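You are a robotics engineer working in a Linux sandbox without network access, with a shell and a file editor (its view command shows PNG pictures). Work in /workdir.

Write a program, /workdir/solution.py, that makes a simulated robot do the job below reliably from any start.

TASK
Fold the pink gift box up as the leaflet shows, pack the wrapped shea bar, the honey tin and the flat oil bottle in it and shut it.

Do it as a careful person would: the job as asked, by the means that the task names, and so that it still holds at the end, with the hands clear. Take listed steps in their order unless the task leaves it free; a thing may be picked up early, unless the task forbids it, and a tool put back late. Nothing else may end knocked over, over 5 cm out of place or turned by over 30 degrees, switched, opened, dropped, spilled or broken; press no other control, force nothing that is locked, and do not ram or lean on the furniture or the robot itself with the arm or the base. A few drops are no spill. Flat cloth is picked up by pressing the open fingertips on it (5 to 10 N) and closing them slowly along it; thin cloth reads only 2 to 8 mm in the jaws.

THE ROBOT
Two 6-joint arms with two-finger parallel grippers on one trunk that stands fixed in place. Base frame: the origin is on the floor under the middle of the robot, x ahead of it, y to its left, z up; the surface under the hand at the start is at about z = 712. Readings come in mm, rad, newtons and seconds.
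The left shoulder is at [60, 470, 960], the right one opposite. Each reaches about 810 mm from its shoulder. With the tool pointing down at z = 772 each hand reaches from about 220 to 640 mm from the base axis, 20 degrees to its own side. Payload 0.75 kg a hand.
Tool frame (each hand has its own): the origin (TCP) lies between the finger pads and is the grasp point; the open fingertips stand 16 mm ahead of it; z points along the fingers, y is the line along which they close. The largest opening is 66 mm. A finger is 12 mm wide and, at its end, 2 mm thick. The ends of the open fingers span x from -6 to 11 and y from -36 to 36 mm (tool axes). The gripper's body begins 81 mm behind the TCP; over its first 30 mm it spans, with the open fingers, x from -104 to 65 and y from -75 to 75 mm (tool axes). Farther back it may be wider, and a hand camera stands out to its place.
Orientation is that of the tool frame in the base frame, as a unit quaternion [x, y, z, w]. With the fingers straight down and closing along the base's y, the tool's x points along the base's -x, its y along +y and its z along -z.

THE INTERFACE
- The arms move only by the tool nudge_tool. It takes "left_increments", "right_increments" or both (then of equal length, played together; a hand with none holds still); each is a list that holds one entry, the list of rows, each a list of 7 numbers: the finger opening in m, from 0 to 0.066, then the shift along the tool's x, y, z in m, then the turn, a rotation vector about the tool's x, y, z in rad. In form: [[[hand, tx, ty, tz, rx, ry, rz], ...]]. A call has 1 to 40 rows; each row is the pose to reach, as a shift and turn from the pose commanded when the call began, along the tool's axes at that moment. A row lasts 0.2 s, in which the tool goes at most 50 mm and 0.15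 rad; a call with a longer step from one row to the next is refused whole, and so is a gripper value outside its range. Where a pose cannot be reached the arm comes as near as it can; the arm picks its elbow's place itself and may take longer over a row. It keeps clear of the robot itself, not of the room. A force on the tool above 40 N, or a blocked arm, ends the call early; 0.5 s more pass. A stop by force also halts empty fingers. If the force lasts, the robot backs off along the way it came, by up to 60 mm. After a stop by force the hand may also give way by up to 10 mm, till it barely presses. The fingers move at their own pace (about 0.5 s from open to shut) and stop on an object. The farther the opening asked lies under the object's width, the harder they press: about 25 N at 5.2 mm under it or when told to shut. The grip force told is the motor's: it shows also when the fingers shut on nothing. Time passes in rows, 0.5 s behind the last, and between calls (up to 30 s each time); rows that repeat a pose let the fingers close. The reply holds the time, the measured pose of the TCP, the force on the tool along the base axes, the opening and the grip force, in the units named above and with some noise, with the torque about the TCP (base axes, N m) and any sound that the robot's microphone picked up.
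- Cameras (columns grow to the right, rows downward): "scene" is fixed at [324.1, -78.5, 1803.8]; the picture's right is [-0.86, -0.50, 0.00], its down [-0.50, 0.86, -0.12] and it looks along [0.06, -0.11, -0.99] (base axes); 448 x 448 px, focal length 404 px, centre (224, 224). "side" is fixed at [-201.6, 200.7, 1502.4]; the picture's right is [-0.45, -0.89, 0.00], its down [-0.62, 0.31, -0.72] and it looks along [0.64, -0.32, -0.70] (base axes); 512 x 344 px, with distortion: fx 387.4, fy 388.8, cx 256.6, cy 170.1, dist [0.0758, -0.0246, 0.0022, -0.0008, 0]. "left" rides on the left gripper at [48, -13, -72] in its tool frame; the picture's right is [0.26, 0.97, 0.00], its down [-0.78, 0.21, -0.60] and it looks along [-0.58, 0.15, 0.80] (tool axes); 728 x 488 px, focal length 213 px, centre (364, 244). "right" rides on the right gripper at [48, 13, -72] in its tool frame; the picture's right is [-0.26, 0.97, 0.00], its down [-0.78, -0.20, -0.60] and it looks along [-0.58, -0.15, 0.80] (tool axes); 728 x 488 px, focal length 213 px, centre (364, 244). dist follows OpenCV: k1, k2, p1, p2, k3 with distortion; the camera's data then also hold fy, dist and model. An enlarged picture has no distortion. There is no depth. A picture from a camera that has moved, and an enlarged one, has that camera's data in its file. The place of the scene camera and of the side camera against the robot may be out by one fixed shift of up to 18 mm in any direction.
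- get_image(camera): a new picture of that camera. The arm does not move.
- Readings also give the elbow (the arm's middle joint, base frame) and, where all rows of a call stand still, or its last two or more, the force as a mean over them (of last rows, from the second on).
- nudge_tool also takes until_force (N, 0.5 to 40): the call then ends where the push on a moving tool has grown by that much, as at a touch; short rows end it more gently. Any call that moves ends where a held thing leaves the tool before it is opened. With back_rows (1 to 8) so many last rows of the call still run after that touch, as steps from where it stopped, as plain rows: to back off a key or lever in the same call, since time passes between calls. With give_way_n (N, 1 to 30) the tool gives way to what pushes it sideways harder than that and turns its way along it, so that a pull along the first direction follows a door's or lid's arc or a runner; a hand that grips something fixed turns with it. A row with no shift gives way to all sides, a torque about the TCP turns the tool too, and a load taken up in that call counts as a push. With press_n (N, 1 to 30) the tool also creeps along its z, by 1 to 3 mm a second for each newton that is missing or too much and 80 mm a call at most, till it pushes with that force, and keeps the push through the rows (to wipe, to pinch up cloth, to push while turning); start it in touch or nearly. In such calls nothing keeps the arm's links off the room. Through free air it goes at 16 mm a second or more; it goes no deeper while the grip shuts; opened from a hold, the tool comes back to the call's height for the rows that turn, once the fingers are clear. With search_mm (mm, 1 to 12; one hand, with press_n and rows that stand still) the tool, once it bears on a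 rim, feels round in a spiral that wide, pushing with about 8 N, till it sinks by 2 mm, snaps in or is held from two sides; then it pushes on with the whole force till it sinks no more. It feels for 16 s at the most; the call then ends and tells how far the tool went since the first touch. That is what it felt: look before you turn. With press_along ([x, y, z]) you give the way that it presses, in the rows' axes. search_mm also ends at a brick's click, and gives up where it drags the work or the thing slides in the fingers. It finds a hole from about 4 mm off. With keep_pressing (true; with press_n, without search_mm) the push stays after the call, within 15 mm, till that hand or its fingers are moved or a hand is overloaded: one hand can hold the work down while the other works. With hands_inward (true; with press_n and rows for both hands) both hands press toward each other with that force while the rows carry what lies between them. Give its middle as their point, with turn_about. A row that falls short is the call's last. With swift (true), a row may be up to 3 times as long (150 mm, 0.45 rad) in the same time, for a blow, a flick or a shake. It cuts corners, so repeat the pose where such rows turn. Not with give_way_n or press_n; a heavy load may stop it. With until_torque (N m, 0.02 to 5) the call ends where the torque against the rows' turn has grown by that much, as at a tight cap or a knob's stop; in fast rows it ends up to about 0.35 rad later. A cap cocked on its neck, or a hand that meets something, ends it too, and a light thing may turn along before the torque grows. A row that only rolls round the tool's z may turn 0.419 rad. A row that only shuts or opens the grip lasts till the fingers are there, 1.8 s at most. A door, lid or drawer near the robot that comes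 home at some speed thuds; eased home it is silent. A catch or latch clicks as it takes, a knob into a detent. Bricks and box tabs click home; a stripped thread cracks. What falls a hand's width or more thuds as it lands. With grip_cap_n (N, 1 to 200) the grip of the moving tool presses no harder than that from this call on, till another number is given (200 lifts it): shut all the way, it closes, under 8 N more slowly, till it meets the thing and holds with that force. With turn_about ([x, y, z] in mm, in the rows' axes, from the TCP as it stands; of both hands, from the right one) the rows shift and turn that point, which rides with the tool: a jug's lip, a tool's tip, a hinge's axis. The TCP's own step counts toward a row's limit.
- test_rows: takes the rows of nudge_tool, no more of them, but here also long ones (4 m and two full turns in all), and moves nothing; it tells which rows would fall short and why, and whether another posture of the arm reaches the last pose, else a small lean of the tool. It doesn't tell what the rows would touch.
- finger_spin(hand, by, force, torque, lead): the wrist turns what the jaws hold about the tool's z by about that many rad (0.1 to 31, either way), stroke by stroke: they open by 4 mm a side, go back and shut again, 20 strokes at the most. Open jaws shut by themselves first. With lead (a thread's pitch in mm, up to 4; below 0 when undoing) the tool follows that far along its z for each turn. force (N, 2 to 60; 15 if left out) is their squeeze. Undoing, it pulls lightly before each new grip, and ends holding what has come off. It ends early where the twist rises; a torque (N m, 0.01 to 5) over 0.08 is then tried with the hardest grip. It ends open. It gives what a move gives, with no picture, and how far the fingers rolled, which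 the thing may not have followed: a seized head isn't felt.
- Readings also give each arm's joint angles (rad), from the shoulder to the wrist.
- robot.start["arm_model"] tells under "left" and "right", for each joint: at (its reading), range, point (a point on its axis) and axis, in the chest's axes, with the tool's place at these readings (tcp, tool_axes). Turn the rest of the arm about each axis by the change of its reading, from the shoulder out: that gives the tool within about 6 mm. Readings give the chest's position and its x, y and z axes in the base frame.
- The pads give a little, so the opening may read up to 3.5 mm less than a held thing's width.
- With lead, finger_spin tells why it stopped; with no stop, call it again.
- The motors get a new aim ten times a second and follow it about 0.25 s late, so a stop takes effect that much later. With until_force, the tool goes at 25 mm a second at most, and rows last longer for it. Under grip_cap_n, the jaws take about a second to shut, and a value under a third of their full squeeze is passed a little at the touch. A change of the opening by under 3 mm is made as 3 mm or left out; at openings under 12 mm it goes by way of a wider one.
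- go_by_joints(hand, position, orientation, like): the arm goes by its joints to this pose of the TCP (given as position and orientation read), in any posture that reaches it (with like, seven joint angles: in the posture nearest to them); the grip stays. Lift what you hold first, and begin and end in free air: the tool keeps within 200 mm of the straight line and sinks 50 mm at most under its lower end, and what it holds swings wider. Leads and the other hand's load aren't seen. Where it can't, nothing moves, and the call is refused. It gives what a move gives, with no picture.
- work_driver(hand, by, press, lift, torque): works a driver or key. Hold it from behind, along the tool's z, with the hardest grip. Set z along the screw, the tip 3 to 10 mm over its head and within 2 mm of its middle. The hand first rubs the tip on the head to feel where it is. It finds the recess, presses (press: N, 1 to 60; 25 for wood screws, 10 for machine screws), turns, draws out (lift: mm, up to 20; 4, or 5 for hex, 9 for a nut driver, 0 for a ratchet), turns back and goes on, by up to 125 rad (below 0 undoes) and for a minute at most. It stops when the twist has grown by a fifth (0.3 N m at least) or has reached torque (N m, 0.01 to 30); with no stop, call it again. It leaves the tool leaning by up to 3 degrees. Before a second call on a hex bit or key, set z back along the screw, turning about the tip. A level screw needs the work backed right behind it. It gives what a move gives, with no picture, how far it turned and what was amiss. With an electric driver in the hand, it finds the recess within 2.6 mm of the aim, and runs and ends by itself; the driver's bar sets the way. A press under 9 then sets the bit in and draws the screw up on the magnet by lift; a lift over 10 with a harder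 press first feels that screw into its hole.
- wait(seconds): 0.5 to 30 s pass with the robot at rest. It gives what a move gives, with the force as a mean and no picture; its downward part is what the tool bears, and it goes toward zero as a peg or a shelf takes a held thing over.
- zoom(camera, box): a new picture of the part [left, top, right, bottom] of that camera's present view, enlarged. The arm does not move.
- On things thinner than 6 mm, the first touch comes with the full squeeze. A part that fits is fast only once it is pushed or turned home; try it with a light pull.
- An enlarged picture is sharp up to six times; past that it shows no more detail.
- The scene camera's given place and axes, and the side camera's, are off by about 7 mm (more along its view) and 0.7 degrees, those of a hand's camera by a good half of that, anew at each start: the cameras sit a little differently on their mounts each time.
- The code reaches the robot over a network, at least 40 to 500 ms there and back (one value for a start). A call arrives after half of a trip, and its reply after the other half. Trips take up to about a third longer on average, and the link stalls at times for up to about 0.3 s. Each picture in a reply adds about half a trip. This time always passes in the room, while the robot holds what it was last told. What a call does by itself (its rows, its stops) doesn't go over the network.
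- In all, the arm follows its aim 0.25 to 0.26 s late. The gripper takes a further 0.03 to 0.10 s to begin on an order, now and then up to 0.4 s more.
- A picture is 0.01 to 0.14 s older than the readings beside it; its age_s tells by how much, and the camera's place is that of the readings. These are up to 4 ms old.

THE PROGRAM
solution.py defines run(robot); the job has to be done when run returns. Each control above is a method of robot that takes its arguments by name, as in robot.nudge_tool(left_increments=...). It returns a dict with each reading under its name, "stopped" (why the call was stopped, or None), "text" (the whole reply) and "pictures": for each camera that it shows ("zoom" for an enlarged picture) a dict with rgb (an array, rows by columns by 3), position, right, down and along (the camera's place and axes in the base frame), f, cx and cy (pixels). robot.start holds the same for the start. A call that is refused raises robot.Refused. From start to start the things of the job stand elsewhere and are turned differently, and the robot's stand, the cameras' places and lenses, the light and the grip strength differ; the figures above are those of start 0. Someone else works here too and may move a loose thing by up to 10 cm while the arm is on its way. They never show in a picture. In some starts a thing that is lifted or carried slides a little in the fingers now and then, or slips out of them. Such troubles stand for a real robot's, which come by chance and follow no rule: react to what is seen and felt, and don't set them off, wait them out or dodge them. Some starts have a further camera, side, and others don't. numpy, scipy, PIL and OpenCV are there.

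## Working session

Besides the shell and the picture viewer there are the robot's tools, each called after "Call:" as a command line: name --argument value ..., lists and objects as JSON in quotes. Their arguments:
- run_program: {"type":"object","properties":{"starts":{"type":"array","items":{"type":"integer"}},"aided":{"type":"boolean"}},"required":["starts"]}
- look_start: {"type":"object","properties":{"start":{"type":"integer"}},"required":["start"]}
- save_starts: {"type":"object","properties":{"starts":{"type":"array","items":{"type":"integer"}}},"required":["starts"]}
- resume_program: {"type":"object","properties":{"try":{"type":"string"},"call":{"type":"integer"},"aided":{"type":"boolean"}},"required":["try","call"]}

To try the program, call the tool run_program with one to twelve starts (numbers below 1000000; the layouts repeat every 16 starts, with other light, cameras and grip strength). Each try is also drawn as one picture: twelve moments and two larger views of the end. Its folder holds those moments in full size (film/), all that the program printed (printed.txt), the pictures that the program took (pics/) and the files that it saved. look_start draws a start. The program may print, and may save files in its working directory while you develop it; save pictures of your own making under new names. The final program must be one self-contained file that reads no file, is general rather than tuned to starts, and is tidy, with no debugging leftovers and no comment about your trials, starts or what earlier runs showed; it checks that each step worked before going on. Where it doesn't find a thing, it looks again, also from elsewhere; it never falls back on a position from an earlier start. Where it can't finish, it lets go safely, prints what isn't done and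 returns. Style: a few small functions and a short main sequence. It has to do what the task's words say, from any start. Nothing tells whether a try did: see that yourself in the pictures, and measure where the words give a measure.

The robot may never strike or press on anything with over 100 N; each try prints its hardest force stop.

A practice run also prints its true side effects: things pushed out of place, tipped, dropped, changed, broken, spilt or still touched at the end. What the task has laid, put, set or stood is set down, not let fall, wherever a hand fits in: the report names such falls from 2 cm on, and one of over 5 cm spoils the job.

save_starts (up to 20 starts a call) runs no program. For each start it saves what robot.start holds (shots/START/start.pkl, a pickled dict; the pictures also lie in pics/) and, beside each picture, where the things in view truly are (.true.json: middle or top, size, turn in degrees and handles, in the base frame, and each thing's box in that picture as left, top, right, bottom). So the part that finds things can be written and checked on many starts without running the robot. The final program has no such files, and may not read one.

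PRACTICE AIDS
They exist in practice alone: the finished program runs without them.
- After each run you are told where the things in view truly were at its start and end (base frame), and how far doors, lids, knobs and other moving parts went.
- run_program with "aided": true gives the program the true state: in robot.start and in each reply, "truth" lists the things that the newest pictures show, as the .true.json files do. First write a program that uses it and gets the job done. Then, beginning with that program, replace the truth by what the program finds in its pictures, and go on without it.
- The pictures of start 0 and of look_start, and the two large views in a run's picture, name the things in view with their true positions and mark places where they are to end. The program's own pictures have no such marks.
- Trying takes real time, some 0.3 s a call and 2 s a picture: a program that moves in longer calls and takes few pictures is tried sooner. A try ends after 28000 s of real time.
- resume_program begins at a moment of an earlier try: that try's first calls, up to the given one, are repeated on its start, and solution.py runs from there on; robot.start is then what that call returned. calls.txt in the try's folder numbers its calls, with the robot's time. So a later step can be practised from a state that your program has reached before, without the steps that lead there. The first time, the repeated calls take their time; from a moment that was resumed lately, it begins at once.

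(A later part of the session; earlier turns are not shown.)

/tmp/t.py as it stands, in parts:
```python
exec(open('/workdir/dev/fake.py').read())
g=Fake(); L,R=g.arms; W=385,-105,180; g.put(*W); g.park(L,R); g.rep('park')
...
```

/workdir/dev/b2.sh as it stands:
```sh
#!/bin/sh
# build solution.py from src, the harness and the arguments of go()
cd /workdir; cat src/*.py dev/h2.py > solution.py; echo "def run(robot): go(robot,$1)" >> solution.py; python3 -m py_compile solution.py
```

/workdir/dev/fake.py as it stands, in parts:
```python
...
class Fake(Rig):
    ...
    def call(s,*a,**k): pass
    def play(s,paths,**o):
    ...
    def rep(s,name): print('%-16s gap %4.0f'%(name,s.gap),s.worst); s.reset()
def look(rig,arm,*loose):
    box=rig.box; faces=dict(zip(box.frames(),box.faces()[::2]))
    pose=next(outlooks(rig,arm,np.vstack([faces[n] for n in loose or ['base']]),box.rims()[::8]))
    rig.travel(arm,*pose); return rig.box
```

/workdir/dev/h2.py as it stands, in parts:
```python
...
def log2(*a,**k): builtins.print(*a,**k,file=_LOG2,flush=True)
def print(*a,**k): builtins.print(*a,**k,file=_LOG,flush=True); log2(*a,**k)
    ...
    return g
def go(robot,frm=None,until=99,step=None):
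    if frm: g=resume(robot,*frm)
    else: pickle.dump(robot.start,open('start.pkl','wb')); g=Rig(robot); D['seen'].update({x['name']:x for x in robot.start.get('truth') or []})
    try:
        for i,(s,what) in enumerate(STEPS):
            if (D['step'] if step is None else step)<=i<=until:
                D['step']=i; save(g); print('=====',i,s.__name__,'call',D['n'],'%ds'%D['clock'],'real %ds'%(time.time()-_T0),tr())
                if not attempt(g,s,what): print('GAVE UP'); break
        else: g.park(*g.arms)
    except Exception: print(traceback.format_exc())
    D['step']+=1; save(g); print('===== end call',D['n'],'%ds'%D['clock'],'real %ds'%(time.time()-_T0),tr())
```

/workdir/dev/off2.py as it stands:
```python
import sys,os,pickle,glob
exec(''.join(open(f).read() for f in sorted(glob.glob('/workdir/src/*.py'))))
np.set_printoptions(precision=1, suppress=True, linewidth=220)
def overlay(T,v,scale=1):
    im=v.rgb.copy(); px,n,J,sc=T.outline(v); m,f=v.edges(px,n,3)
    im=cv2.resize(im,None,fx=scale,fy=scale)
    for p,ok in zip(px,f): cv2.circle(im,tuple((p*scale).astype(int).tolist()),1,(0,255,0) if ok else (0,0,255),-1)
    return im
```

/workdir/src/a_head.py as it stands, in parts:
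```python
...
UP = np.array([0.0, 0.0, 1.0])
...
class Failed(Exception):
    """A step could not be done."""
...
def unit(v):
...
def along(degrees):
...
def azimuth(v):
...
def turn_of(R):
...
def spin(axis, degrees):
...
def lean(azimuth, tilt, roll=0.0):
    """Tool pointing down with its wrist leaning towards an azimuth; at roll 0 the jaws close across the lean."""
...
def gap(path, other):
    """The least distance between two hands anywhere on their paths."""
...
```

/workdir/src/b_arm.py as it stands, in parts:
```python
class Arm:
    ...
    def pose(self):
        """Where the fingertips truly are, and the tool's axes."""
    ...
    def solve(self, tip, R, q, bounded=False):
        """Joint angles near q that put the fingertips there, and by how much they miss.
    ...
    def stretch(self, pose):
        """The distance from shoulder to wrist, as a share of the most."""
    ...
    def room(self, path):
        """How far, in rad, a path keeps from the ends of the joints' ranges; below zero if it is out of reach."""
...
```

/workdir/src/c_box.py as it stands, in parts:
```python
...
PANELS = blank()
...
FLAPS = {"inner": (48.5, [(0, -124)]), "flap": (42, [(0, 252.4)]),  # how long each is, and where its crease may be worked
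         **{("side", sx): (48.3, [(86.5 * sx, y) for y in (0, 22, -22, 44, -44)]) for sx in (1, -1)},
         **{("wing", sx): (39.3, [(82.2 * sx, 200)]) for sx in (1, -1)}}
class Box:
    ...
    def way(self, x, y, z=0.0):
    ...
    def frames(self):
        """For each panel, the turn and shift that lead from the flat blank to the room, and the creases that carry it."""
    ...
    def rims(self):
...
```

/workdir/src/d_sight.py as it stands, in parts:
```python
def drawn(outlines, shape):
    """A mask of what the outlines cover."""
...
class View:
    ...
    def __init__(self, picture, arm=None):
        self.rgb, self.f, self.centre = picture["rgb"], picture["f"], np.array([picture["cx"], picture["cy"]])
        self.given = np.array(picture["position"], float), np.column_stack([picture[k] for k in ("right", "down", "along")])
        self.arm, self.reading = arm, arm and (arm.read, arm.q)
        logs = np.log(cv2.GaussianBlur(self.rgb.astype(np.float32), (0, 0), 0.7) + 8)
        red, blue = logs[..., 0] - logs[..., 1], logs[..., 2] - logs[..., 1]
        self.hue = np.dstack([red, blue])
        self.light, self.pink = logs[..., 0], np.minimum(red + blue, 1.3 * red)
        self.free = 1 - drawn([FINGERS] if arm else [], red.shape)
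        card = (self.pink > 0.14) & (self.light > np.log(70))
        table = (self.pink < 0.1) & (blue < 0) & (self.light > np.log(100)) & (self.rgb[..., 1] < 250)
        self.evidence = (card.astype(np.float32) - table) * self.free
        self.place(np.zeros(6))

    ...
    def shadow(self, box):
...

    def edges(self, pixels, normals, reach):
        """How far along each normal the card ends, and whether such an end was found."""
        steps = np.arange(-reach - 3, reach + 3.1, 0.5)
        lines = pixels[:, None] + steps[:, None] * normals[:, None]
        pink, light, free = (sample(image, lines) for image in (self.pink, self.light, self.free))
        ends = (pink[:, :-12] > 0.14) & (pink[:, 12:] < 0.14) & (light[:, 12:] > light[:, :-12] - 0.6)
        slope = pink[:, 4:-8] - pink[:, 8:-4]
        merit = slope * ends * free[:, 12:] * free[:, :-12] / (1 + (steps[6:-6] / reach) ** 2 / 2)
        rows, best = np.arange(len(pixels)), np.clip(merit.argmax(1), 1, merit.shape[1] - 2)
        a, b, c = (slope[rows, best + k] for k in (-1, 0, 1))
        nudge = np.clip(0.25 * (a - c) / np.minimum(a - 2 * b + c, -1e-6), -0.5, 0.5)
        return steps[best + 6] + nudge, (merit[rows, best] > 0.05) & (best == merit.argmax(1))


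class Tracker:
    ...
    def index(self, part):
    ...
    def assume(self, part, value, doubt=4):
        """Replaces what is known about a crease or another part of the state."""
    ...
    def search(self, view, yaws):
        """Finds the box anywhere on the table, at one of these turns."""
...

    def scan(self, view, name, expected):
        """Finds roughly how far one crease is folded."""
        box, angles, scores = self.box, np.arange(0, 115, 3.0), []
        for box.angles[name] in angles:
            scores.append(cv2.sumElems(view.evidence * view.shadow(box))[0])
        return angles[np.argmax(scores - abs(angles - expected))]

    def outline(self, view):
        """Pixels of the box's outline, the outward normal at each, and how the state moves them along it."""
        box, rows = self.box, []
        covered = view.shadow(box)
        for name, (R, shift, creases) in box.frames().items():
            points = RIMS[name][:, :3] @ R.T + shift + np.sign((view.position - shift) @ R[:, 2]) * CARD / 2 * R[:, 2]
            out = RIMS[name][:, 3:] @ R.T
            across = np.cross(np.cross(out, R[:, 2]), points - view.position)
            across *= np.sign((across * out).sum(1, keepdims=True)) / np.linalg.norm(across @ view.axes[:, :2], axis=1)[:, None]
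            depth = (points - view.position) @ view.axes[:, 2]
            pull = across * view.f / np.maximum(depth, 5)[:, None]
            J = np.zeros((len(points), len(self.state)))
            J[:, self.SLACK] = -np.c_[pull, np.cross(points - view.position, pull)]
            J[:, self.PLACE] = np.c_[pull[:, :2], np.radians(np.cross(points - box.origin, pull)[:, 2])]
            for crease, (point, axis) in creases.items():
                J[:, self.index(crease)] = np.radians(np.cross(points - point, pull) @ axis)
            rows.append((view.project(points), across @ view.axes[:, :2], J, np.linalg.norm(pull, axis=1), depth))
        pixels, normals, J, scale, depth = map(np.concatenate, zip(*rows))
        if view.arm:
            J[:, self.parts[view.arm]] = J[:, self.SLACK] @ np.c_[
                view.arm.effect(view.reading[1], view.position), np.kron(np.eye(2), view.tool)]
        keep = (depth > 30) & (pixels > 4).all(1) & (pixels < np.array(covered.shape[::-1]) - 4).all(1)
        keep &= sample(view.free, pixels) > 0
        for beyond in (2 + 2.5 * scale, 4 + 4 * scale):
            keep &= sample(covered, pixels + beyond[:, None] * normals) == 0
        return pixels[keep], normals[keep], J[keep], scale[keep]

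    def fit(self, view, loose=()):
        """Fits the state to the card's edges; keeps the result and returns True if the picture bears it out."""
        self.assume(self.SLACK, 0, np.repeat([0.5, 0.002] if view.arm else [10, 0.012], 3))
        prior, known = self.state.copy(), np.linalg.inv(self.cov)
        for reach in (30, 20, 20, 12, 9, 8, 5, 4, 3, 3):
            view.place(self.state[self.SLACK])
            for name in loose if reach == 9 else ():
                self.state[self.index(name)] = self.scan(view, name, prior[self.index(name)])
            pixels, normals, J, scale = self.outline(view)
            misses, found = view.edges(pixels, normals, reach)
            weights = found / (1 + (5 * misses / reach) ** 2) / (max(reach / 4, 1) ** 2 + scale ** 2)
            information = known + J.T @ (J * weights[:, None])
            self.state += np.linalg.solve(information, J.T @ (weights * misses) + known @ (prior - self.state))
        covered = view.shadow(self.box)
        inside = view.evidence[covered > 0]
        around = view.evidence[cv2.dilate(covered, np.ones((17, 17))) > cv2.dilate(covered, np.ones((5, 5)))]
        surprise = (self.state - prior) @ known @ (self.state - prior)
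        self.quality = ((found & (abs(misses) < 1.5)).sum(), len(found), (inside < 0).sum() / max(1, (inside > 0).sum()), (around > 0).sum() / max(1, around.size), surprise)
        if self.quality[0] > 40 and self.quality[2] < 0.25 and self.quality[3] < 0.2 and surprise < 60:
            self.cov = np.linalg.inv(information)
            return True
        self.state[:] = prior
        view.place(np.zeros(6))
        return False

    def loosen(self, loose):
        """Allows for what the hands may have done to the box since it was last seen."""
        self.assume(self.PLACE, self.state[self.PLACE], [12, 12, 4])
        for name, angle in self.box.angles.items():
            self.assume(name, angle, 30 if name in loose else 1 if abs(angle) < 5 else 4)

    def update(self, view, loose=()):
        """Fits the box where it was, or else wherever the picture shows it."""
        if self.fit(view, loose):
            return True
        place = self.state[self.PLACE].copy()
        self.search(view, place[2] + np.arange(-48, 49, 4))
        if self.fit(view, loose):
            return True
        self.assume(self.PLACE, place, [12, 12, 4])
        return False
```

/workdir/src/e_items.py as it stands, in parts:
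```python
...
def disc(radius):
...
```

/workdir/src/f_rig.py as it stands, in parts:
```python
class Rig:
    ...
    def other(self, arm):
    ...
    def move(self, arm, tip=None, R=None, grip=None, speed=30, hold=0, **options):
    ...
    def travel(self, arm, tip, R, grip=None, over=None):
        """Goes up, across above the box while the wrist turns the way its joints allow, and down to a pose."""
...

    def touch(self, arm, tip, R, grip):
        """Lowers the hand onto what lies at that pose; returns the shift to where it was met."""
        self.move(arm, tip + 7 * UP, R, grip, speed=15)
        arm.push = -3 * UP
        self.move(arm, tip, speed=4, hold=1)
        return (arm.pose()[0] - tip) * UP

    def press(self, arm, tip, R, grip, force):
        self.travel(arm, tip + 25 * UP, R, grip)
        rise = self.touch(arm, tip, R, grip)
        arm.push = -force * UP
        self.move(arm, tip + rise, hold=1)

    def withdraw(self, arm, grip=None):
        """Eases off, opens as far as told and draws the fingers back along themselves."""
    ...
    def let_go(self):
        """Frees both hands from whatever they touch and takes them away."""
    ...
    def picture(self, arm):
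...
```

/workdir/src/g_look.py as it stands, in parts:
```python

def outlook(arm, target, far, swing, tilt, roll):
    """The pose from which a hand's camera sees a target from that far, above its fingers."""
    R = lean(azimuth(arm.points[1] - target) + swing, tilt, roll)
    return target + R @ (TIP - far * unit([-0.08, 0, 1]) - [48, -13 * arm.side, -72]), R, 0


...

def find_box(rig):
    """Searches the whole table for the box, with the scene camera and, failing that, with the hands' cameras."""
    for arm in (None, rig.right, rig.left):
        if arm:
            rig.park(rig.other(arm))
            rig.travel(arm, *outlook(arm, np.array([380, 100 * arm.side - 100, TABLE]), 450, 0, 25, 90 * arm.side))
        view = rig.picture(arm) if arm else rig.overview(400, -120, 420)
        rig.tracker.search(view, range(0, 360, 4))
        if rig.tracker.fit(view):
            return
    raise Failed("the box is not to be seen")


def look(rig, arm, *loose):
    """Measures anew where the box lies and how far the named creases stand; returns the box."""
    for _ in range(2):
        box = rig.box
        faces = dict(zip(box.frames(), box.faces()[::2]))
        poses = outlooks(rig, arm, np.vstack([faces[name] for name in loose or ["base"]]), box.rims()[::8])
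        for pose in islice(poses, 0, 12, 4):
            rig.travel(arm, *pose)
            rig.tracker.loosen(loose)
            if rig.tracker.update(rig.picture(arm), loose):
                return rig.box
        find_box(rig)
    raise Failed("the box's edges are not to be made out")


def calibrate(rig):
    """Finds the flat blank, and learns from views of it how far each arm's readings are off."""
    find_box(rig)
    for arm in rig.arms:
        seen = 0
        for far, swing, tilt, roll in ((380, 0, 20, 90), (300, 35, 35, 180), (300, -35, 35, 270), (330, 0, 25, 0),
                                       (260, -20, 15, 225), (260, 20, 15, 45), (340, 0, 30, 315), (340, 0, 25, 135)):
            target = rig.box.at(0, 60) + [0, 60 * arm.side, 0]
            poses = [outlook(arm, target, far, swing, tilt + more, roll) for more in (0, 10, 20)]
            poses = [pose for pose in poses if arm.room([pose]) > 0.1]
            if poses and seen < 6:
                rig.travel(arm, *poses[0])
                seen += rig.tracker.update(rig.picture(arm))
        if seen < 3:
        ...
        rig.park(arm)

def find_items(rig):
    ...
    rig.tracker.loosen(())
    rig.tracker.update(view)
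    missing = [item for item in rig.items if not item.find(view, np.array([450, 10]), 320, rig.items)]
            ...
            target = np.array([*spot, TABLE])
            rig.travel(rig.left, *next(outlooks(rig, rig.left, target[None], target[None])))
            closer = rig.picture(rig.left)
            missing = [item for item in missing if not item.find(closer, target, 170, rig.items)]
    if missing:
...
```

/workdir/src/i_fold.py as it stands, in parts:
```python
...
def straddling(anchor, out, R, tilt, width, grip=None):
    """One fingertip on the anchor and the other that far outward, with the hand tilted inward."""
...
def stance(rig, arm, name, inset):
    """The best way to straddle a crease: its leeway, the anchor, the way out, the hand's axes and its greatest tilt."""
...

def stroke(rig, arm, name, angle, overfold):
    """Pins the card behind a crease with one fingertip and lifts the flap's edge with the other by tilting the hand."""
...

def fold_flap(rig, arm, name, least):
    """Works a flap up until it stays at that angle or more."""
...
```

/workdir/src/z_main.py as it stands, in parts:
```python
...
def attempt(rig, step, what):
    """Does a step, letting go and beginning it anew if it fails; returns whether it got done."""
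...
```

View /tmp/m.png

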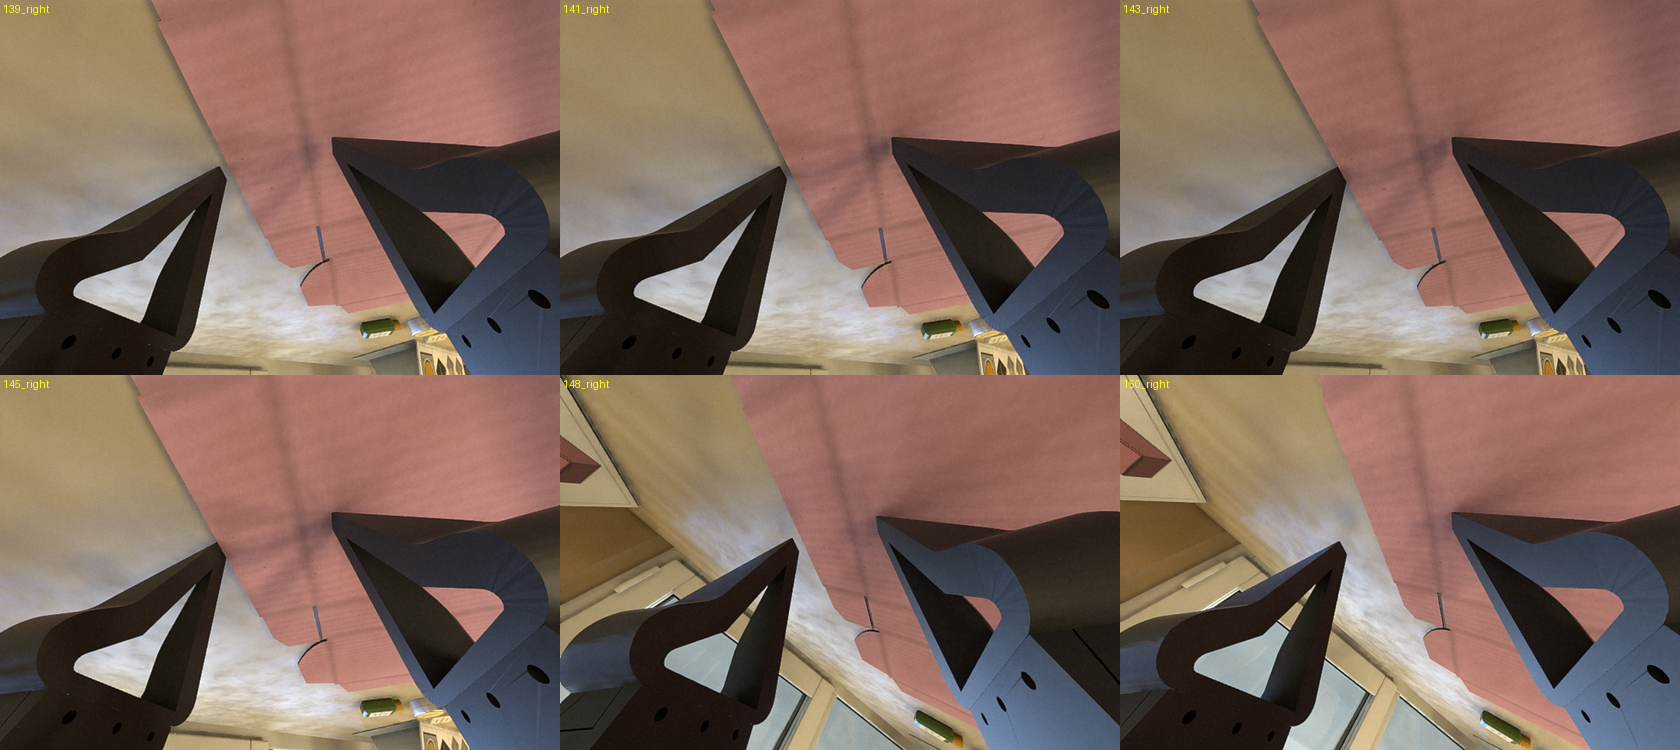

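```bash
cd /workdir; python3 - <<'E'
import re
def sub(f,a,b,n=1):
    s=open(f).read(); assert a in s,(f,a[:60]); open(f,'w').write(s.replace(a,b) if n==0 else s.replace(a,b,n))
def between(f,start,end,new):
    s=open(f).read(); i=s.index(start); j=s.index(end,i) if end else len(s); open(f,'w').write(s[:i]+new+s[j:])
f='src/d_sight.py'
sub(f,'''        self.free = 1 - drawn(''','''        self.pink[(self.rgb[..., 0] > 252) & (self.rgb[..., 1] < 245) & (blue > -0.05)] += 0.12  # card in the sun
        self.free = 1 - drawn(''')
between(f,'    def scan(self','    def outline(','''    def scan(self, views, name, expected):
        """Finds roughly how far one crease is folded."""
        box, angles, scores = self.box, np.arange(-30 * (name[0] == "ear"), 115, 3.0), []
        for box.angles[name] in angles:
            scores.append(sum(cv2.sumElems(view.evidence * view.shadow(box))[0] for view in views))
        return angles[np.argmax(scores - abs(angles - expected))]

''')
between(f,'    def fit(self','    def loosen(','''    def misfit(self, view, reach):
        """How far the card's edges lie from the outline, how much each counts, and how the state moves them."""
        view.place(self.state[self.SLACK])
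        pixels, normals, J, scale = self.outline(view)
        misses, found = view.edges(pixels, normals, reach)
        return misses, found / (1 + (5 * misses / reach) ** 2) / (max(reach / 4, 1) ** 2 + scale ** 2), J

    def fit(self, views, loose=()):
        """Fits the state to the card's edges; keeps the result and returns True if the pictures bear it out."""
        self.assume(self.SLACK, 0, np.repeat([0.5, 0.002] if views[0].arm else [10, 0.012], 3))
        prior, known = self.state.copy(), np.linalg.inv(self.cov)
        for reach in (30, 20, 20, 12, 9, 8, 5, 4, 3, 3):
            for name in 2 * loose if reach == 9 else ():
                self.state[self.index(name)] = self.scan(views, name, prior[self.index(name)])
            misses, weights, J = map(np.concatenate, zip(*[self.misfit(view, reach) for view in views]))
            if reach > 9:
                weights *= ~J[:, [self.index(name) for name in loose]].any(1)
            information = known + J.T @ (J * weights[:, None])
            self.state += np.linalg.solve(information, J.T @ (weights * misses) + known @ (prior - self.state))
        holes, spill = np.max([view.mismatch(self.box) for view in views], axis=0)
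        surprise = (self.state - prior) @ known @ (self.state - prior)
        self.quality = (((weights > 0) & (abs(misses) < 1.5)).sum(), len(misses), holes, spill, surprise)
        if self.quality[0] > 40 and holes < 0.25 and spill < 0.2 and surprise < 60:
            self.cov = np.linalg.inv(information)
            return True
        self.state[:] = prior
        for view in views:
            view.place(np.zeros(6))
        return False

''')
between(f,'    def update(self, view',None,'''    def update(self, views, loose=()):
        """Fits the box where it was, or else wherever the pictures show it."""
        if self.fit(views, loose):
            return True
        place = self.state[self.PLACE].copy()
        self.search(views[0], place[2] + np.arange(-48, 49, 4))
        if self.fit(views, loose):
            return True
        self.assume(self.PLACE, place, [12, 12, 4])
        return False
''')
sub(f,'''    def edges(self, pixels''','''    def mismatch(self, box):
        """The share of table seen where the box should be, and of card seen around it."""
        covered = self.shadow(box)
        inside = self.evidence[covered > 0]
        around = self.evidence[cv2.dilate(covered, np.ones((17, 17))) > cv2.dilate(covered, np.ones((5, 5)))]
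        return (inside < 0).sum() / max(1, (inside > 0).sum()), (around > 0).sum() / max(1, around.size)

    def edges(self, pixels''')
f='src/g_look.py'
between(f,'def outlook(','def find_box(','''LEANS = np.array([lean(side, tilt, roll) for tilt in (0, 20, 40) for side in range(0, 360, 45 if tilt else 360)
                  for roll in range(0, 360, 30)])


def outlook(arm, target, far, swing, tilt, roll):
    """The pose from which a hand's camera sees a target from that far, above its fingers."""
    R = lean(azimuth(arm.points[1] - target) + swing, tilt, roll)
    return target - R @ (far * unit([-0.08, 0, 1]) + arm.eye), R, 0


def in_sight(arm, offsets):
    """For each lean of the hand, the share of the points around its camera that show above the fingers."""
    x, y, z = (offsets @ LEANS).T
    rise = (0.97 * x - 0.26 * arm.side * y) / np.maximum(z, 1)
    return np.mean((-0.38 < rise) & (rise < 0.2) & (abs(y) < 1.2 * z), axis=0)


def outlooks(rig, arm, wanted, around, slant=0 * UP):
    """Poses within reach that show the wanted points at about that slant, and many of those around; the best first."""
    effort, rated = 0.1 * np.linalg.norm(turn_of(arm.aim[1].T @ LEANS), axis=1), []
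    for far, x, y in product((350, 280), (0, -0.3, 0.3), (0, -0.3, 0.3)):
        eye = wanted.mean(0) + far * unit(UP + slant + [x, y, 0])
        merits = 2 * in_sight(arm, wanted - eye) + 1.5 * in_sight(arm, around - eye) - effort
        merits -= 3 * abs(slant[:2] @ [x, y]) + 0.3 * np.hypot(x, y)
        rated += [(merit, (eye - R @ arm.eye, R, 0)) for merit, R in zip(merits, LEANS)]
    return (pose for _, pose in sorted(rated, key=lambda entry: -entry[0])
            if arm.stretch(pose) < 0.97 and gap([pose], [rig.other(arm).aim]) > 50 and arm.room([pose]) > 0.1)


def view_of(rig, arm, wanted, around, slant=0 * UP, choice=0):
    """Takes a picture of the wanted points from the best pose, or from a later choice."""
    poses = list(islice(outlooks(rig, arm, wanted, around, slant), choice + 1))
    if not poses:
        raise Failed(f"the {arm.name} camera cannot be brought there")
    rig.travel(arm, *poses[-1])
    return rig.picture(arm)


''')
sub(f,'rig.tracker.fit(view)','rig.tracker.fit([view])')
between(f,'def look(','def calibrate(','''def look(rig, arm, *loose):
    """Measures anew where the box lies and how far the named creases stand; returns the box."""
    for choice in (0, 20, 0, 50):
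        box = rig.box
        faces = dict(zip(box.frames(), box.faces()[::2]))
        wanted = np.vstack([faces[name] for name in loose or ["base"]])
        slants = [share * box.way(*PANELS[loose[0]][2]) for share in (-0.7, 0.45)] if loose else [0 * UP]
        views = [view_of(rig, arm, wanted, box.rims()[::8], slant, choice) for slant in slants]
        rig.tracker.loosen(loose)
        if rig.tracker.update(views, loose):
            return rig.box
        if choice == 20:
            find_box(rig)
    raise Failed("the box's edges are not to be made out")


''')
sub(f,'rig.tracker.update(rig.picture(arm))','rig.tracker.update([rig.picture(arm)])')
sub(f,'rig.tracker.update(view)','rig.tracker.update([view])')
sub(f,'''            rig.travel(rig.left, *next(outlooks(rig, rig.left, target[None], target[None])))
            closer = rig.picture(rig.left)
''','''            closer = view_of(rig, rig.left, target[None], target + [(x, y, 0) for x, y in disc(90)])
''')
f='src/i_fold.py'
between(f,'def stroke(','def fold_flap(','''def pin(rig, arm, anchor, out, R, height):
    """Pins the card with one fingertip while the other lies at a flap's edge; returns the anchor and the true level."""
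    start = anchor + 7 * out
    rig.travel(arm, *straddling(start + (17 + height) * UP, out, R, 1, 66))
    on_card = rig.touch(arm, *straddling(start, out, R, 1, 66))[2]
    on_table = rig.touch(arm, *straddling(start + 3.9 * UP, out, R, -6, 66))[2]
    bias = np.clip(np.degrees((on_card - on_table) / 66), -3, 3)
    R = spin(np.cross(out, UP), -bias) @ R
    anchor = anchor + (on_card + on_table) / 2 * UP
    rig.move(arm, *straddling(anchor - 6 * out + 2.2 * UP, out, R, -4.5, 66), speed=3, hold=1)
    anchor = anchor + out * (out @ (arm.pose()[0] - arm.aim[0]) - 7)
    arm.push = -22 * UP
    rig.play({arm: [straddling(anchor, out, R, -1.2, 66)] * 2})
    log2('   pin', round(on_card, 1), round(on_table, 1), round(bias, 1))
    return anchor, R


def close_over(rig, arm, anchor, out, R, tilt, last, seconds):
    """Shuts the jaws step by step around the pinning fingertip, and gives the crease time to set."""
    arm.push = -18 * UP
    for _ in range(8):
        goal = max(last, arm.width - 9)
        if arm.width > last + 2:
            rig.play({arm: [straddling(anchor, out, R, tilt, (arm.width + 2 * goal) / 3, goal - 2)] * 2}, grip_cap_n=25)
    rig.call("wait", seconds=seconds)


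def stroke(rig, arm, name, angle, overfold):
    """Pins the card behind a crease with one fingertip and lifts the flap's edge with the other by tilting the hand."""
    length = FLAPS[name][0]
    reach, rise = length * along(angle)
    inset = min(64 - reach, 34)
    _, anchor, out, R, top = stance(rig, arm, name, inset)
    anchor, R = pin(rig, arm, anchor, out, R, rise)
    rig.play({arm: [straddling(anchor, out, R, -1.2, inset + reach - 2, inset + reach - 10)] * 5}, grip_cap_n=11)
    path = []
    for tilt in np.linspace(2, top, 7):
        lead = np.arcsin(min(0.7, (rise + inset * along(tilt)[1]) / length))
        width = length * np.cos(lead) + inset * along(tilt)[0] - 2
        path.append(straddling(anchor, out, R, tilt, width, width - 10))
    rig.play({arm: path})
    if overfold:
        close_over(rig, arm, anchor, out, R, top, inset * along(110)[1] / along(110 - top)[1] + 4, 3)
    arm.push = -3 * UP
    widths = np.linspace(arm.width + 3, 66, 2 + int((66 - arm.width) / 8))
    rig.play({arm: [straddling(anchor, out, R, top, width) for width in widths]})
    rig.withdraw(arm)


def crease(rig, arm, name, angle):
    """Pins the card with one fingertip and bends a standing flap far over with the other."""
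    length = FLAPS[name][0]
    inset = min(length - 2, 42, 61 - length * along(angle)[0])
    _, anchor, out, R, top = stance(rig, arm, name, inset)
    rig.travel(arm, *straddling(anchor + 60 * UP, out, R, 0, 66))
    anchor = anchor + rig.touch(arm, *straddling(anchor, out, R, 0, 66))
    arm.push = -20 * UP
    rig.play({arm: [straddling(anchor, out, R, tilt, 66) for tilt in np.linspace(0, top, 7)]})
    last = inset * along(162)[1] / along(162 - top)[1]
    close_over(rig, arm, anchor, out, R, top, last, 1.5)
    arm.push = 0 * UP
    rig.play({arm: [straddling(anchor + (3 + (w - last) / 10) * UP, out, R, top, w) for w in np.linspace(arm.width, 66, 8)]})
    rig.move(arm, arm.aim[0] - 30 * arm.aim[1][:, 2] + 25 * UP)


''')
sub('dev/fake.py',open('dev/fake.py').read()[open('dev/fake.py').read().index('def look('):],'''def log2(*a): pass
def look(rig,arm,*loose):
    box=rig.box; faces=dict(zip(box.frames(),box.faces()[::2])); wanted=np.vstack([faces[n] for n in loose or ['base']])
    for slant in [share * box.way(*PANELS[loose[0]][2]) for share in (-0.7, 0.45)] if loose else [0 * UP]:
        t=time.time(); pose=next(outlooks(rig,arm,wanted,box.rims()[::8],slant)); eye=pose[0]+pose[1]@arm.eye; k=np.argmin(abs(LEANS-pose[1]).sum((1,2))); d=eye-wanted.mean(0)
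        if VERBOSE: print('   look',arm.name,loose,'slant',slant[:2],'got',np.round(d[:2]/d[2],2).tolist(),round(np.linalg.norm(d)),'%.2f %.2f'%(in_sight(arm,wanted-eye)[k],in_sight(arm,box.rims()[::8]-eye)[k]),'%.1fs'%(time.time()-t))
        rig.travel(arm,*pose)
    return rig.box
VERBOSE=os.environ.get('V')
''')
E
V=1 python3 /tmp/t.py
```

```text
park             gap  137 {'left': (0.21, 'lo', 5, [260.0, 400.0, 1000.0], 'travel'), 'right': (0.21, 'lo', 5, [260.0, -400.0, 1000.0], 'travel')}
   look left () slant [0. 0.] got [-0.3, 0.3] 350 1.00 0.51 0.0s
hold             gap  166 {'left': (0.21, 'lo', 5, [260.0, 400.0, 1000.0], 'travel')}
   look right (('side', 1),) slant [ 0.7 -0. ] got [0.7, -0.0] 350 1.00 0.55 0.0s
   look right (('side', 1),) slant [-0.5  0. ] got [-0.45, -0.3] 350 1.00 0.84 0.0s
stroke1 0        gap   44 {'right': (0.1, 'trunk', 5, [274.0, -105.0, 715.0], 'move')}
   look right (('side', 1),) slant [ 0.7 -0. ] got [0.7, -0.0] 350 1.00 0.55 0.0s
   look right (('side', 1),) slant [-0.5  0. ] got [-0.45, -0.3] 350 1.00 0.87 0.0s
stroke1 26       gap   41 {'right': (0.12, 'trunk', 4, [200.0, -170.0, 887.0], 'travel')}
   look right (('side', 1),) slant [ 0.7 -0. ] got [0.7, -0.0] 350 1.00 0.57 0.0s
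   look right (('side', 1),) slant [-0.5  0. ] got [-0.45, 0.0] 350 1.00 0.97 0.0s
crease           gap   39 {'right': (0.13, 'trunk', 1, [225.0, -101.0, 888.0], 'travel')}
   look right (('side', -1),) slant [-0.7  0. ] got [-0.7, 0.0] 350 1.00 0.62 0.0s
   look right (('side', -1),) slant [ 0.5 -0. ] got [0.15, -0.3] 350 1.00 0.50 0.0s
stroke-1 0       gap   41 {'right': (0.13, 'hi', 1, [496.0, -149.0, 715.0], 'move')}
   look right (('side', -1),) slant [-0.7  0. ] got [-0.7, 0.0] 350 1.00 0.57 0.0s
   look right (('side', -1),) slant [ 0.5 -0. ] got [0.15, -0.3] 350 1.00 0.77 0.0s
stroke-1 26      gap   37 {'right': (0.11, 'lo', 5, [477.0, -184.0, 983.0], 'travel')}
   look right (('side', -1),) slant [-0.7  0. ] got [-0.7, 0.0] 350 1.00 0.61 0.0s
   look right (('side', -1),) slant [ 0.5 -0. ] got [0.15, -0.3] 350 1.00 0.85 0.0s
crease           gap   37 {'right': (0.12, 'lo', 5, [467.0, -184.0, 995.0], 'travel')}
```

```bash
cd /workdir; python3 - <<'E'
def sub(f,a,b,n=1):
    s=open(f).read(); assert a in s,(f,a[:60]); open(f,'w').write(s.replace(a,b) if n==0 else s.replace(a,b,n))
sub('src/f_rig.py','''    def touch(self, arm, tip, R, grip):''','''    def touch(self, arm, tip, R, grip, force=3):''')
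sub('src/f_rig.py','''        arm.push = -3 * UP
        self.move(arm, tip, speed=4''','''        arm.push = -force * UP
        self.move(arm, tip, speed=4''')
sub('src/i_fold.py','''straddling(start, out, R, 1, 66))[2]''','''straddling(start, out, R, 1, 66), 6)[2]''')
sub('src/i_fold.py','''out, R, -6, 66))[2]''','''out, R, -6, 66), 6)[2]''')
sub('src/i_fold.py','''    rig.move(arm, *straddling(anchor - 6 * out + 2.2''','''    arm.push = -2 * UP
    rig.move(arm, *straddling(anchor - 6 * out + 2.2''')
sub('dev/h2.py','''def go(robot,frm=None,until=99,step=None):
''','''def attempt(rig,step,what,tries=[4]):
    for _ in range(tries[0]):
        try: step(rig); return True
        except (Failed,rig.robot.Refused) as t: print('Trouble',what,str(t)[:100]); rig.let_go()
    return False
def go(robot,frm=None,until=99,step=None,tries=2):
    attempt.__defaults__[0][0]=tries
''')
E
cat > dev/ed.py <<'E'
def sub(f,a,b,n=1):
    f='/workdir/'+f; s=open(f).read(); assert a in s,(f,a[:60]); open(f,'w').write(s.replace(a,b) if n==0 else s.replace(a,b,n))
def cut(f,start,end,new):
    f='/workdir/'+f; s=open(f).read(); i=s.index(start); j=s.index(end,i) if end else len(s); open(f,'w').write(s[:i]+new+s[j:])
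E
python3 /tmp/t.py 362 -24 180 | cut -c1-200; dev/b2.sh "until=9"
```

```text
park             gap  137 {'left': (0.21, 'lo', 5, [260.0, 400.0, 1000.0], 'travel'), 'right': (0.21, 'lo', 5, [260.0, -400.0, 1000.0], 'travel')}
ears             gap   49 {'right': (0.07, 'trunk', 5, [270.0, -125.0, 773.0], 'guarded'), 'left': (-0.02, 'hi', 1, [433.0, 16.0, 746.0], 'pinch_and_lead')}
inner            gap  136 {'left': (0.08, 'hi', 1, [362.0, 100.0, 729.0], 'stroke')}
inner            gap  134 {'left': (0.06, 'hi', 1, [362.0, 97.0, 728.0], 'stroke')}
hold             gap  136 {'left': (0.13, 'hi', 1, [362.0, 90.0, 780.0], 'travel'), 'right': (0.22, 'lo', 4, [362.0, -214.0, 715.0], 'move')}
roll             gap   42 {'left': (0.18, 'hi', 1, [416.0, 44.0, 730.0], 'roll_front_in')}
tabs             gap   29 {'right': (0.01, 'trunk', 1, [284.0, 40.0, 789.0], 'move')}
hold             gap   67 {'right': (0.1, 'trunk', 1, [294.0, -34.0, 803.0], 'travel'), 'left': (0.18, 'hi', 1, [416.0, 44.0, 730.0], 'move')}
('wing', 1)      gap   43 {'right': (-0.0, 'trunk', 4, [265.0, -224.0, 715.0], 'move')}
('wing', -1)     gap   43 {'right': (0.14, 'lo', 4, [439.0, -224.0, 728.0], 'stroke')}
flap             gap   54 {'right': (0.15, 'lo', 5, [362.0, -294.0, 715.0], 'move')}
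lift             gap   -8 {'right': (0.32, 'hi', 1, [444.0, -142.0, 823.0], 'pinch_and_lead')}
raise            gap   61 {'right': (0.36, 'lo', 5, [259.0, 1.0, 948.0], 'travel'), 'left': (0.21, 'lo', 5, [260.0, 400.0, 1000.0], 'travel')}
shut             gap   44 {'right': (0.27, 'lo', 4, [362.0, 1.0, 759.0], 'guarded'), 'left': (0.21, 'lo', 5, [260.0, 400.0, 1000.0], 'travel')}
8.364756107330322
```

Call:
run_program --starts '[15,11,0]' --aided true

```text
start 15: the program ran to its end; ended at 1219 s after 438 calls; force stops 0; side effects: none; picture: runs/059_start15/film.png
truly, at the start (base frame, mm): pink gift box middle [432.0, -93.0, 713.0], turned 178.0 degrees; wrapped shea bar middle [586.0, 116.0, 722.0], turned -154.0 degrees; pink gift box inside top [432.0, -94.0, 715.0], turned 178.0 degrees; honey tin middle [274.0, 125.0, 722.0], turned -2.0 degrees; flat oil bottle middle [470.0, 131.0, 721.0], turned 162.0 degrees; pink gift box right side middle [321.0, -88.0, 713.0], turned to 0.0 degrees (shut 90.0, open 0.0); pink gift box right front ear middle [325.0, 9.0, 713.0], turned to -0.0 degrees (shut 90.0, open 0.0); pink gift box right back ear middle [317.0, -183.0, 713.0], turned to 0.0 degrees (shut 90.0, open 0.0); pink gift box front wall middle [436.0, 3.0, 713.0], turned to -0.0 degrees (shut 90.0, open 0.0); pink gift box back wall middle [428.0, -188.0, 713.0], turned to -0.0 degrees (shut 90.0, open 0.0); pink gift box wall top middle [437.0, 30.0, 713.0], turned to -0.0 degrees (shut 90.0, open 0.0); pink gift box inner wall middle [438.0, 57.0, 713.0], turned to 0.0 degrees (shut 90.0, open 0.0); pink gift box right lid wing middle [324.0, -278.0, 713.0], turned to 0.0 degrees (shut 90.0, open 0.0); pink gift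 box left side middle [542.0, -97.0, 713.0], turned to 0.0 degrees (shut 90.0, open 0.0); blue dish middle [396.0, 270.0, 719.0], turned 0.0 degrees; pink gift box lid middle [424.0, -279.0, 713.0], turned to -0.0 degrees (shut 90.0, open 0.0)
truly, at the end (base frame, mm): pink gift box middle [357.0, -6.0, 714.0], turned -179.0 degrees; wrapped shea bar middle [586.0, 116.0, 722.0], turned -154.0 degrees; pink gift box inside top [357.0, -8.0, 715.0], turned -179.0 degrees; honey tin middle [544.0, 179.0, 722.0], turned 175.0 degrees; flat oil bottle middle [581.0, 237.0, 721.0], turned -83.0 degrees; beeswax candle middle [296.0, 385.0, 732.0], turned 0.0 degrees; red candle cup middle [296.0, 465.0, 727.0], turned 0.0 degrees; white bowl middle [456.0, 400.0, 744.0], turned 0.0 degrees; pink gift box lid flap middle [362.0, -278.0, 714.0], turned to 0.1 degrees (shut 90.0, open 0.0); blue dish middle [396.0, 270.0, 719.0], turned 0.0 degrees; pink gift box right lid wing middle [260.0, -197.0, 714.0], turned to 0.0 degrees (shut 90.0, open 0.0); copper spoon middle [296.0, 608.0, 720.0], turned 90.0 degrees; pink gift box lid middle [360.0, -192.0, 713.0], turned to 0.1 degrees (shut 90.0, open 0.0); warmer base middle [446.0, 590.0, 722.0], turned -90.0 degrees; pink gift box inner wall middle [354.0, 144.0, 713.0], turned to 0.1 degrees (shut 90.0, open 0.0); pink gift box right front ear middle [264.0, 90.0, 737.0], turned to 0.4 degrees (shut 90.0, open 0.0)
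truly, parts that move: pink gift box right side turns from 90 (shut) to 0 (open) degrees: 0 at the start, 0 to 139.9 on the way, 77.7 at the end; pink gift box right front ear turns from 90 (shut) to 0 (open) degrees: -0 at the start, -11.1 to 0.6 on the way, 0.4 at the end; pink gift box right back ear turns from 90 (shut) to 0 (open) degrees: 0 at the start, -11.1 to 123.4 on the way, 88 at the end; pink gift box front wall turns from 90 (shut) to 0 (open) degrees: -0 at the start, -0.1 to 0.5 on the way, 0 at the end; pink gift box back wall turns from 90 (shut) to 0 (open) degrees: -0 at the start, -0.7 to 0.7 on the way, -0.1 at the end; pink gift box wall top turns from 90 (shut) to 0 (open) degrees: -0 at the start, -0.3 to 0.1 on the way, -0 at the end; pink gift box inner wall turns from 90 (shut) to 0 (open) degrees: 0 at the start, 0 to 0.3 on the way, 0.1 at the end; pink gift box right lid wing turns from 90 (shut) to 0 (open) degrees: 0 at the start, 0 to 0 on the way, 0 at the end

start 11: the program ran to its end; ended at 1377 s after 566 calls; force stops 1, the hardest at 41 N; side effects: none; picture: runs/059_start11/film.png
truly, at the start (base frame, mm): pink gift box middle [337.0, -211.0, 713.0], turned -33.0 degrees; wrapped shea bar middle [250.0, 22.0, 722.0], turned 174.0 degrees; pink gift box inside top [338.0, -210.0, 715.0], turned -33.0 degrees; honey tin middle [364.0, 112.0, 722.0], turned 56.0 degrees; flat oil bottle middle [506.0, 66.0, 721.0], turned 43.0 degrees; pink gift box back wall middle [389.0, -131.0, 713.0], turned to -0.0 degrees (shut 90.0, open 0.0); pink gift box right back ear middle [482.0, -191.0, 713.0], turned to 0.0 degrees (shut 90.0, open 0.0); pink gift box right side middle [430.0, -271.0, 713.0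], turned to 0.0 degrees (shut 90.0, open 0.0); pink gift box left back ear middle [296.0, -71.0, 713.0], turned to 0.0 degrees (shut 90.0, open 0.0); pink gift box left side middle [244.0, -151.0, 713.0], turned to 0.0 degrees (shut 90.0, open 0.0); pink gift box lid middle [438.0, -55.0, 713.0], turned to 0.0 degrees (shut 90.0, open 0.0); pink gift box front wall middle [285.0, -291.0, 713.0], turned to -0.0 degrees (shut 90.0, open 0.0); blue dish middle [346.0, 220.0, 719.0], turned 0.0 degrees; pink gift box right lid wing middle [524.0, -107.0, 713.0], turned to 0.0 degrees (shut 90.0, open 0.0); pink gift box left lid wing middle [356.0, 2.0, 713.0], turned to 0.0 degrees (shut 90.0, open 0.0); pink gift box wall top middle [270.0, -314.0, 713.0], turned to -0.0 degrees (shut 90.0, open 0.0)
truly, at the end (base frame, mm): pink gift box middle [368.0, -14.0, 714.0], turned -179.0 degrees; wrapped shea bar middle [505.0, 260.0, 722.0], turned -117.0 degrees; pink gift box inside top [368.0, -16.0, 715.0], turned -179.0 degrees; honey tin middle [507.0, 179.0, 722.0], turned -166.0 degrees; flat oil bottle middle [549.0, 102.0, 721.0], turned 51.0 degrees; beeswax candle middle [246.0, 335.0, 732.0], turned 0.0 degrees; red candle cup middle [246.0, 415.0, 727.0], turned 0.0 degrees; white bowl middle [406.0, 350.0, 744.0], turned 0.0 degrees; pink gift box lid flap middle [375.0, -287.0, 714.0], turned to 0.0 degrees (shut 90.0, open 0.0); copper spoon middle [246.0, 558.0, 720.0], turned 90.0 degrees; warmer base middle [396.0, 540.0, 722.0], turned -90.0 degrees; blue dish middle [346.0, 220.0, 719.0], turned 0.0 degrees; pink gift box right lid wing middle [272.0, -206.0, 714.0], turned to 0.1 degrees (shut 90.0, open 0.0); pink gift box lid middle [372.0,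 -201.0, 713.0], turned to -0.0 degrees (shut 90.0, open 0.0); leaflet middle [528.0, -619.0, 845.0], turned 180.0 degrees; pink gift box inner wall middle [364.0, 136.0, 713.0], turned to 0.1 degrees (shut 90.0, open 0.0)
truly, parts that move: pink gift box back wall turns from 90 (shut) to 0 (open) degrees: -0 at the start, -0.7 to 0.4 on the way, 0 at the end; pink gift box right back ear turns from 90 (shut) to 0 (open) degrees: 0 at the start, -26.7 to 135.9 on the way, 90.6 at the end; pink gift box right side turns from 90 (shut) to 0 (open) degrees: 0 at the start, 0 to 146 on the way, 80.9 at the end; pink gift box left back ear turns from 90 (shut) to 0 (open) degrees: 0 at the start, -5.7 to 0.2 on the way, -0.4 at the end; pink gift box left side turns from 90 (shut) to 0 (open) degrees: 0 at the start, 0 to 138.6 on the way, 77.9 at the end; pink gift box lid turns from 90 (shut) to 0 (open) degrees: 0 at the start, -0.1 to 0.3 on the way, -0 at the end; pink gift box front wall turns from 90 (shut) to 0 (open) degrees: -0 at the start, -0.8 to 0.6 on the way, -0 at the end; pink gift box right lid wing turns from 90 (shut) to 0 (open) degrees: 0 at the start, 0 to 0.1 on the way, 0.1 at the end

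start 0: the program ran to its end; ended at 447 s after 205 calls; force stops 1, the hardest at 40 N; side effects: none; picture: runs/059_start0/film.png
truly, at the start (base frame, mm): pink gift box middle [268.0, -178.0, 713.0], turned -177.0 degrees; wrapped shea bar middle [585.0, -80.0, 722.0], turned 46.0 degrees; pink gift box inside top [268.0, -179.0, 715.0], turned -177.0 degrees; honey tin middle [344.0, 89.0, 722.0], turned 95.0 degrees; flat oil bottle middle [454.0, 18.0, 721.0], turned 121.0 degrees; pink gift box left front ear middle [374.0, -75.0, 713.0], turned to -0.0 degrees (shut 90.0, open 0.0); pink gift box left back ear middle [383.0, -268.0, 713.0], turned to 0.0 degrees (shut 90.0, open 0.0); blue dish middle [346.0, 220.0, 719.0], turned 0.0 degrees; pink gift box left side middle [379.0, -172.0, 713.0], turned to 0.0 degrees (shut 90.0, open 0.0); pink gift box inner wall middle [261.0, -28.0, 713.0], turned to 0.0 degrees (shut 90.0, open 0.0); pink gift box left lid wing middle [377.0, -362.0, 713.0], turned to 0.0 degrees (shut 90.0, open 0.0); pink gift box wall top middle [262.0, -55.0, 713.0], turned to -0.0 degrees (shut 90.0, open 0.0); pink gift box front wall middle [264.0, -82.0, 713.0], turned to -0.0 degrees (shut 90.0, open 0.0); pink gift box back wall middle [273.0, -273.0, 713.0], turned to -0.0 degrees (shut 90.0, open 0.0); pink gift box lid middle [277.0, -364.0, 713.0], turned to -0.0 degrees (shut 90.0, open 0.0); white bowl middle [406.0, 350.0, 744.0], turned 0.0 degrees
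truly, at the end (base frame, mm): pink gift box middle [346.0, -360.0, 789.0], turned -77.0 degrees; wrapped shea bar middle [591.0, -79.0, 722.0], turned 50.0 degrees; pink gift box inside top [347.0, -359.0, 792.0], turned -77.0 degrees; honey tin middle [524.0, 139.0, 722.0], turned -124.0 degrees; flat oil bottle middle [619.0, -180.0, 721.0], turned 165.0 degrees; pink gift box left side middle [314.0, -266.0, 808.0], turned to 60.3 degrees (shut 90.0, open 0.0); pink gift box left back ear middle [396.0, -247.0, 852.0], turned to -0.1 degrees (shut 90.0, open 0.0); pink gift box back wall middle [431.0, -340.0, 826.0], turned to -19.1 degrees (shut 90.0, open 0.0); pink gift box right side middle [371.0, -467.0, 790.0], turned to 0.9 degrees (shut 90.0, open 0.0); pink gift box right back ear middle [453.0, -448.0, 834.0], turned to -0.2 degrees (shut 90.0, open 0.0); beeswax candle middle [246.0, 335.0, 732.0], turned 0.0 degrees; red candle cup middle [246.0, 415.0, 727.0], turned 0.0 degrees; pink gift box front wall middle [263.0, -379.0, 746.0], turned to 2.1 degrees (shut 90.0, open 0.0); pink gift box left front ear middle [230.0, -285.0, 762.0], turned to -1.2 degrees (shut 90.0, open 0.0); pink gift box wall top middle [239.0, -385.0, 734.0], turned to 1.4 degrees (shut 90.0, open 0.0); pink gift box right front ear middle [287.0, -487.0, 745.0], turned to 0.8 degrees (shut 90.0, open 0.0)
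truly, parts that move: pink gift box left front ear turns from 90 (shut) to 0 (open) degrees: -0 at the start, -1.5 to -0 on the way, -1.2 at the end; pink gift box left back ear turns from 90 (shut) to 0 (open) degrees: 0 at the start, -0.1 to 0.1 on the way, -0.1 at the end; pink gift box left side turns from 90 (shut) to 0 (open) degrees: 0 at the start, 0 to 124.7 on the way, 60.3 at the end; pink gift box inner wall turns from 90 (shut) to 0 (open) degrees: 0 at the start, -0.7 to 1.2 on the way, 1.1 at the end; pink gift box left lid wing turns from 90 (shut) to 0 (open) degrees: 0 at the start, -0.1 to 0.2 on the way, -0.1 at the end; pink gift box wall top turns from 90 (shut) to 0 (open) degrees: -0 at the start, -1.1 to 1.4 on the way, 1.4 at the end; pink gift box front wall turns from 90 (shut) to 0 (open) degrees: -0 at the start, -3.1 to 2.1 on the way, 2.1 at the end; pink gift box back wall turns from 90 (shut) to 0 (open) degrees: -0 at the start, -52.5 to 0.2 on the way, -19.1 at the end
```

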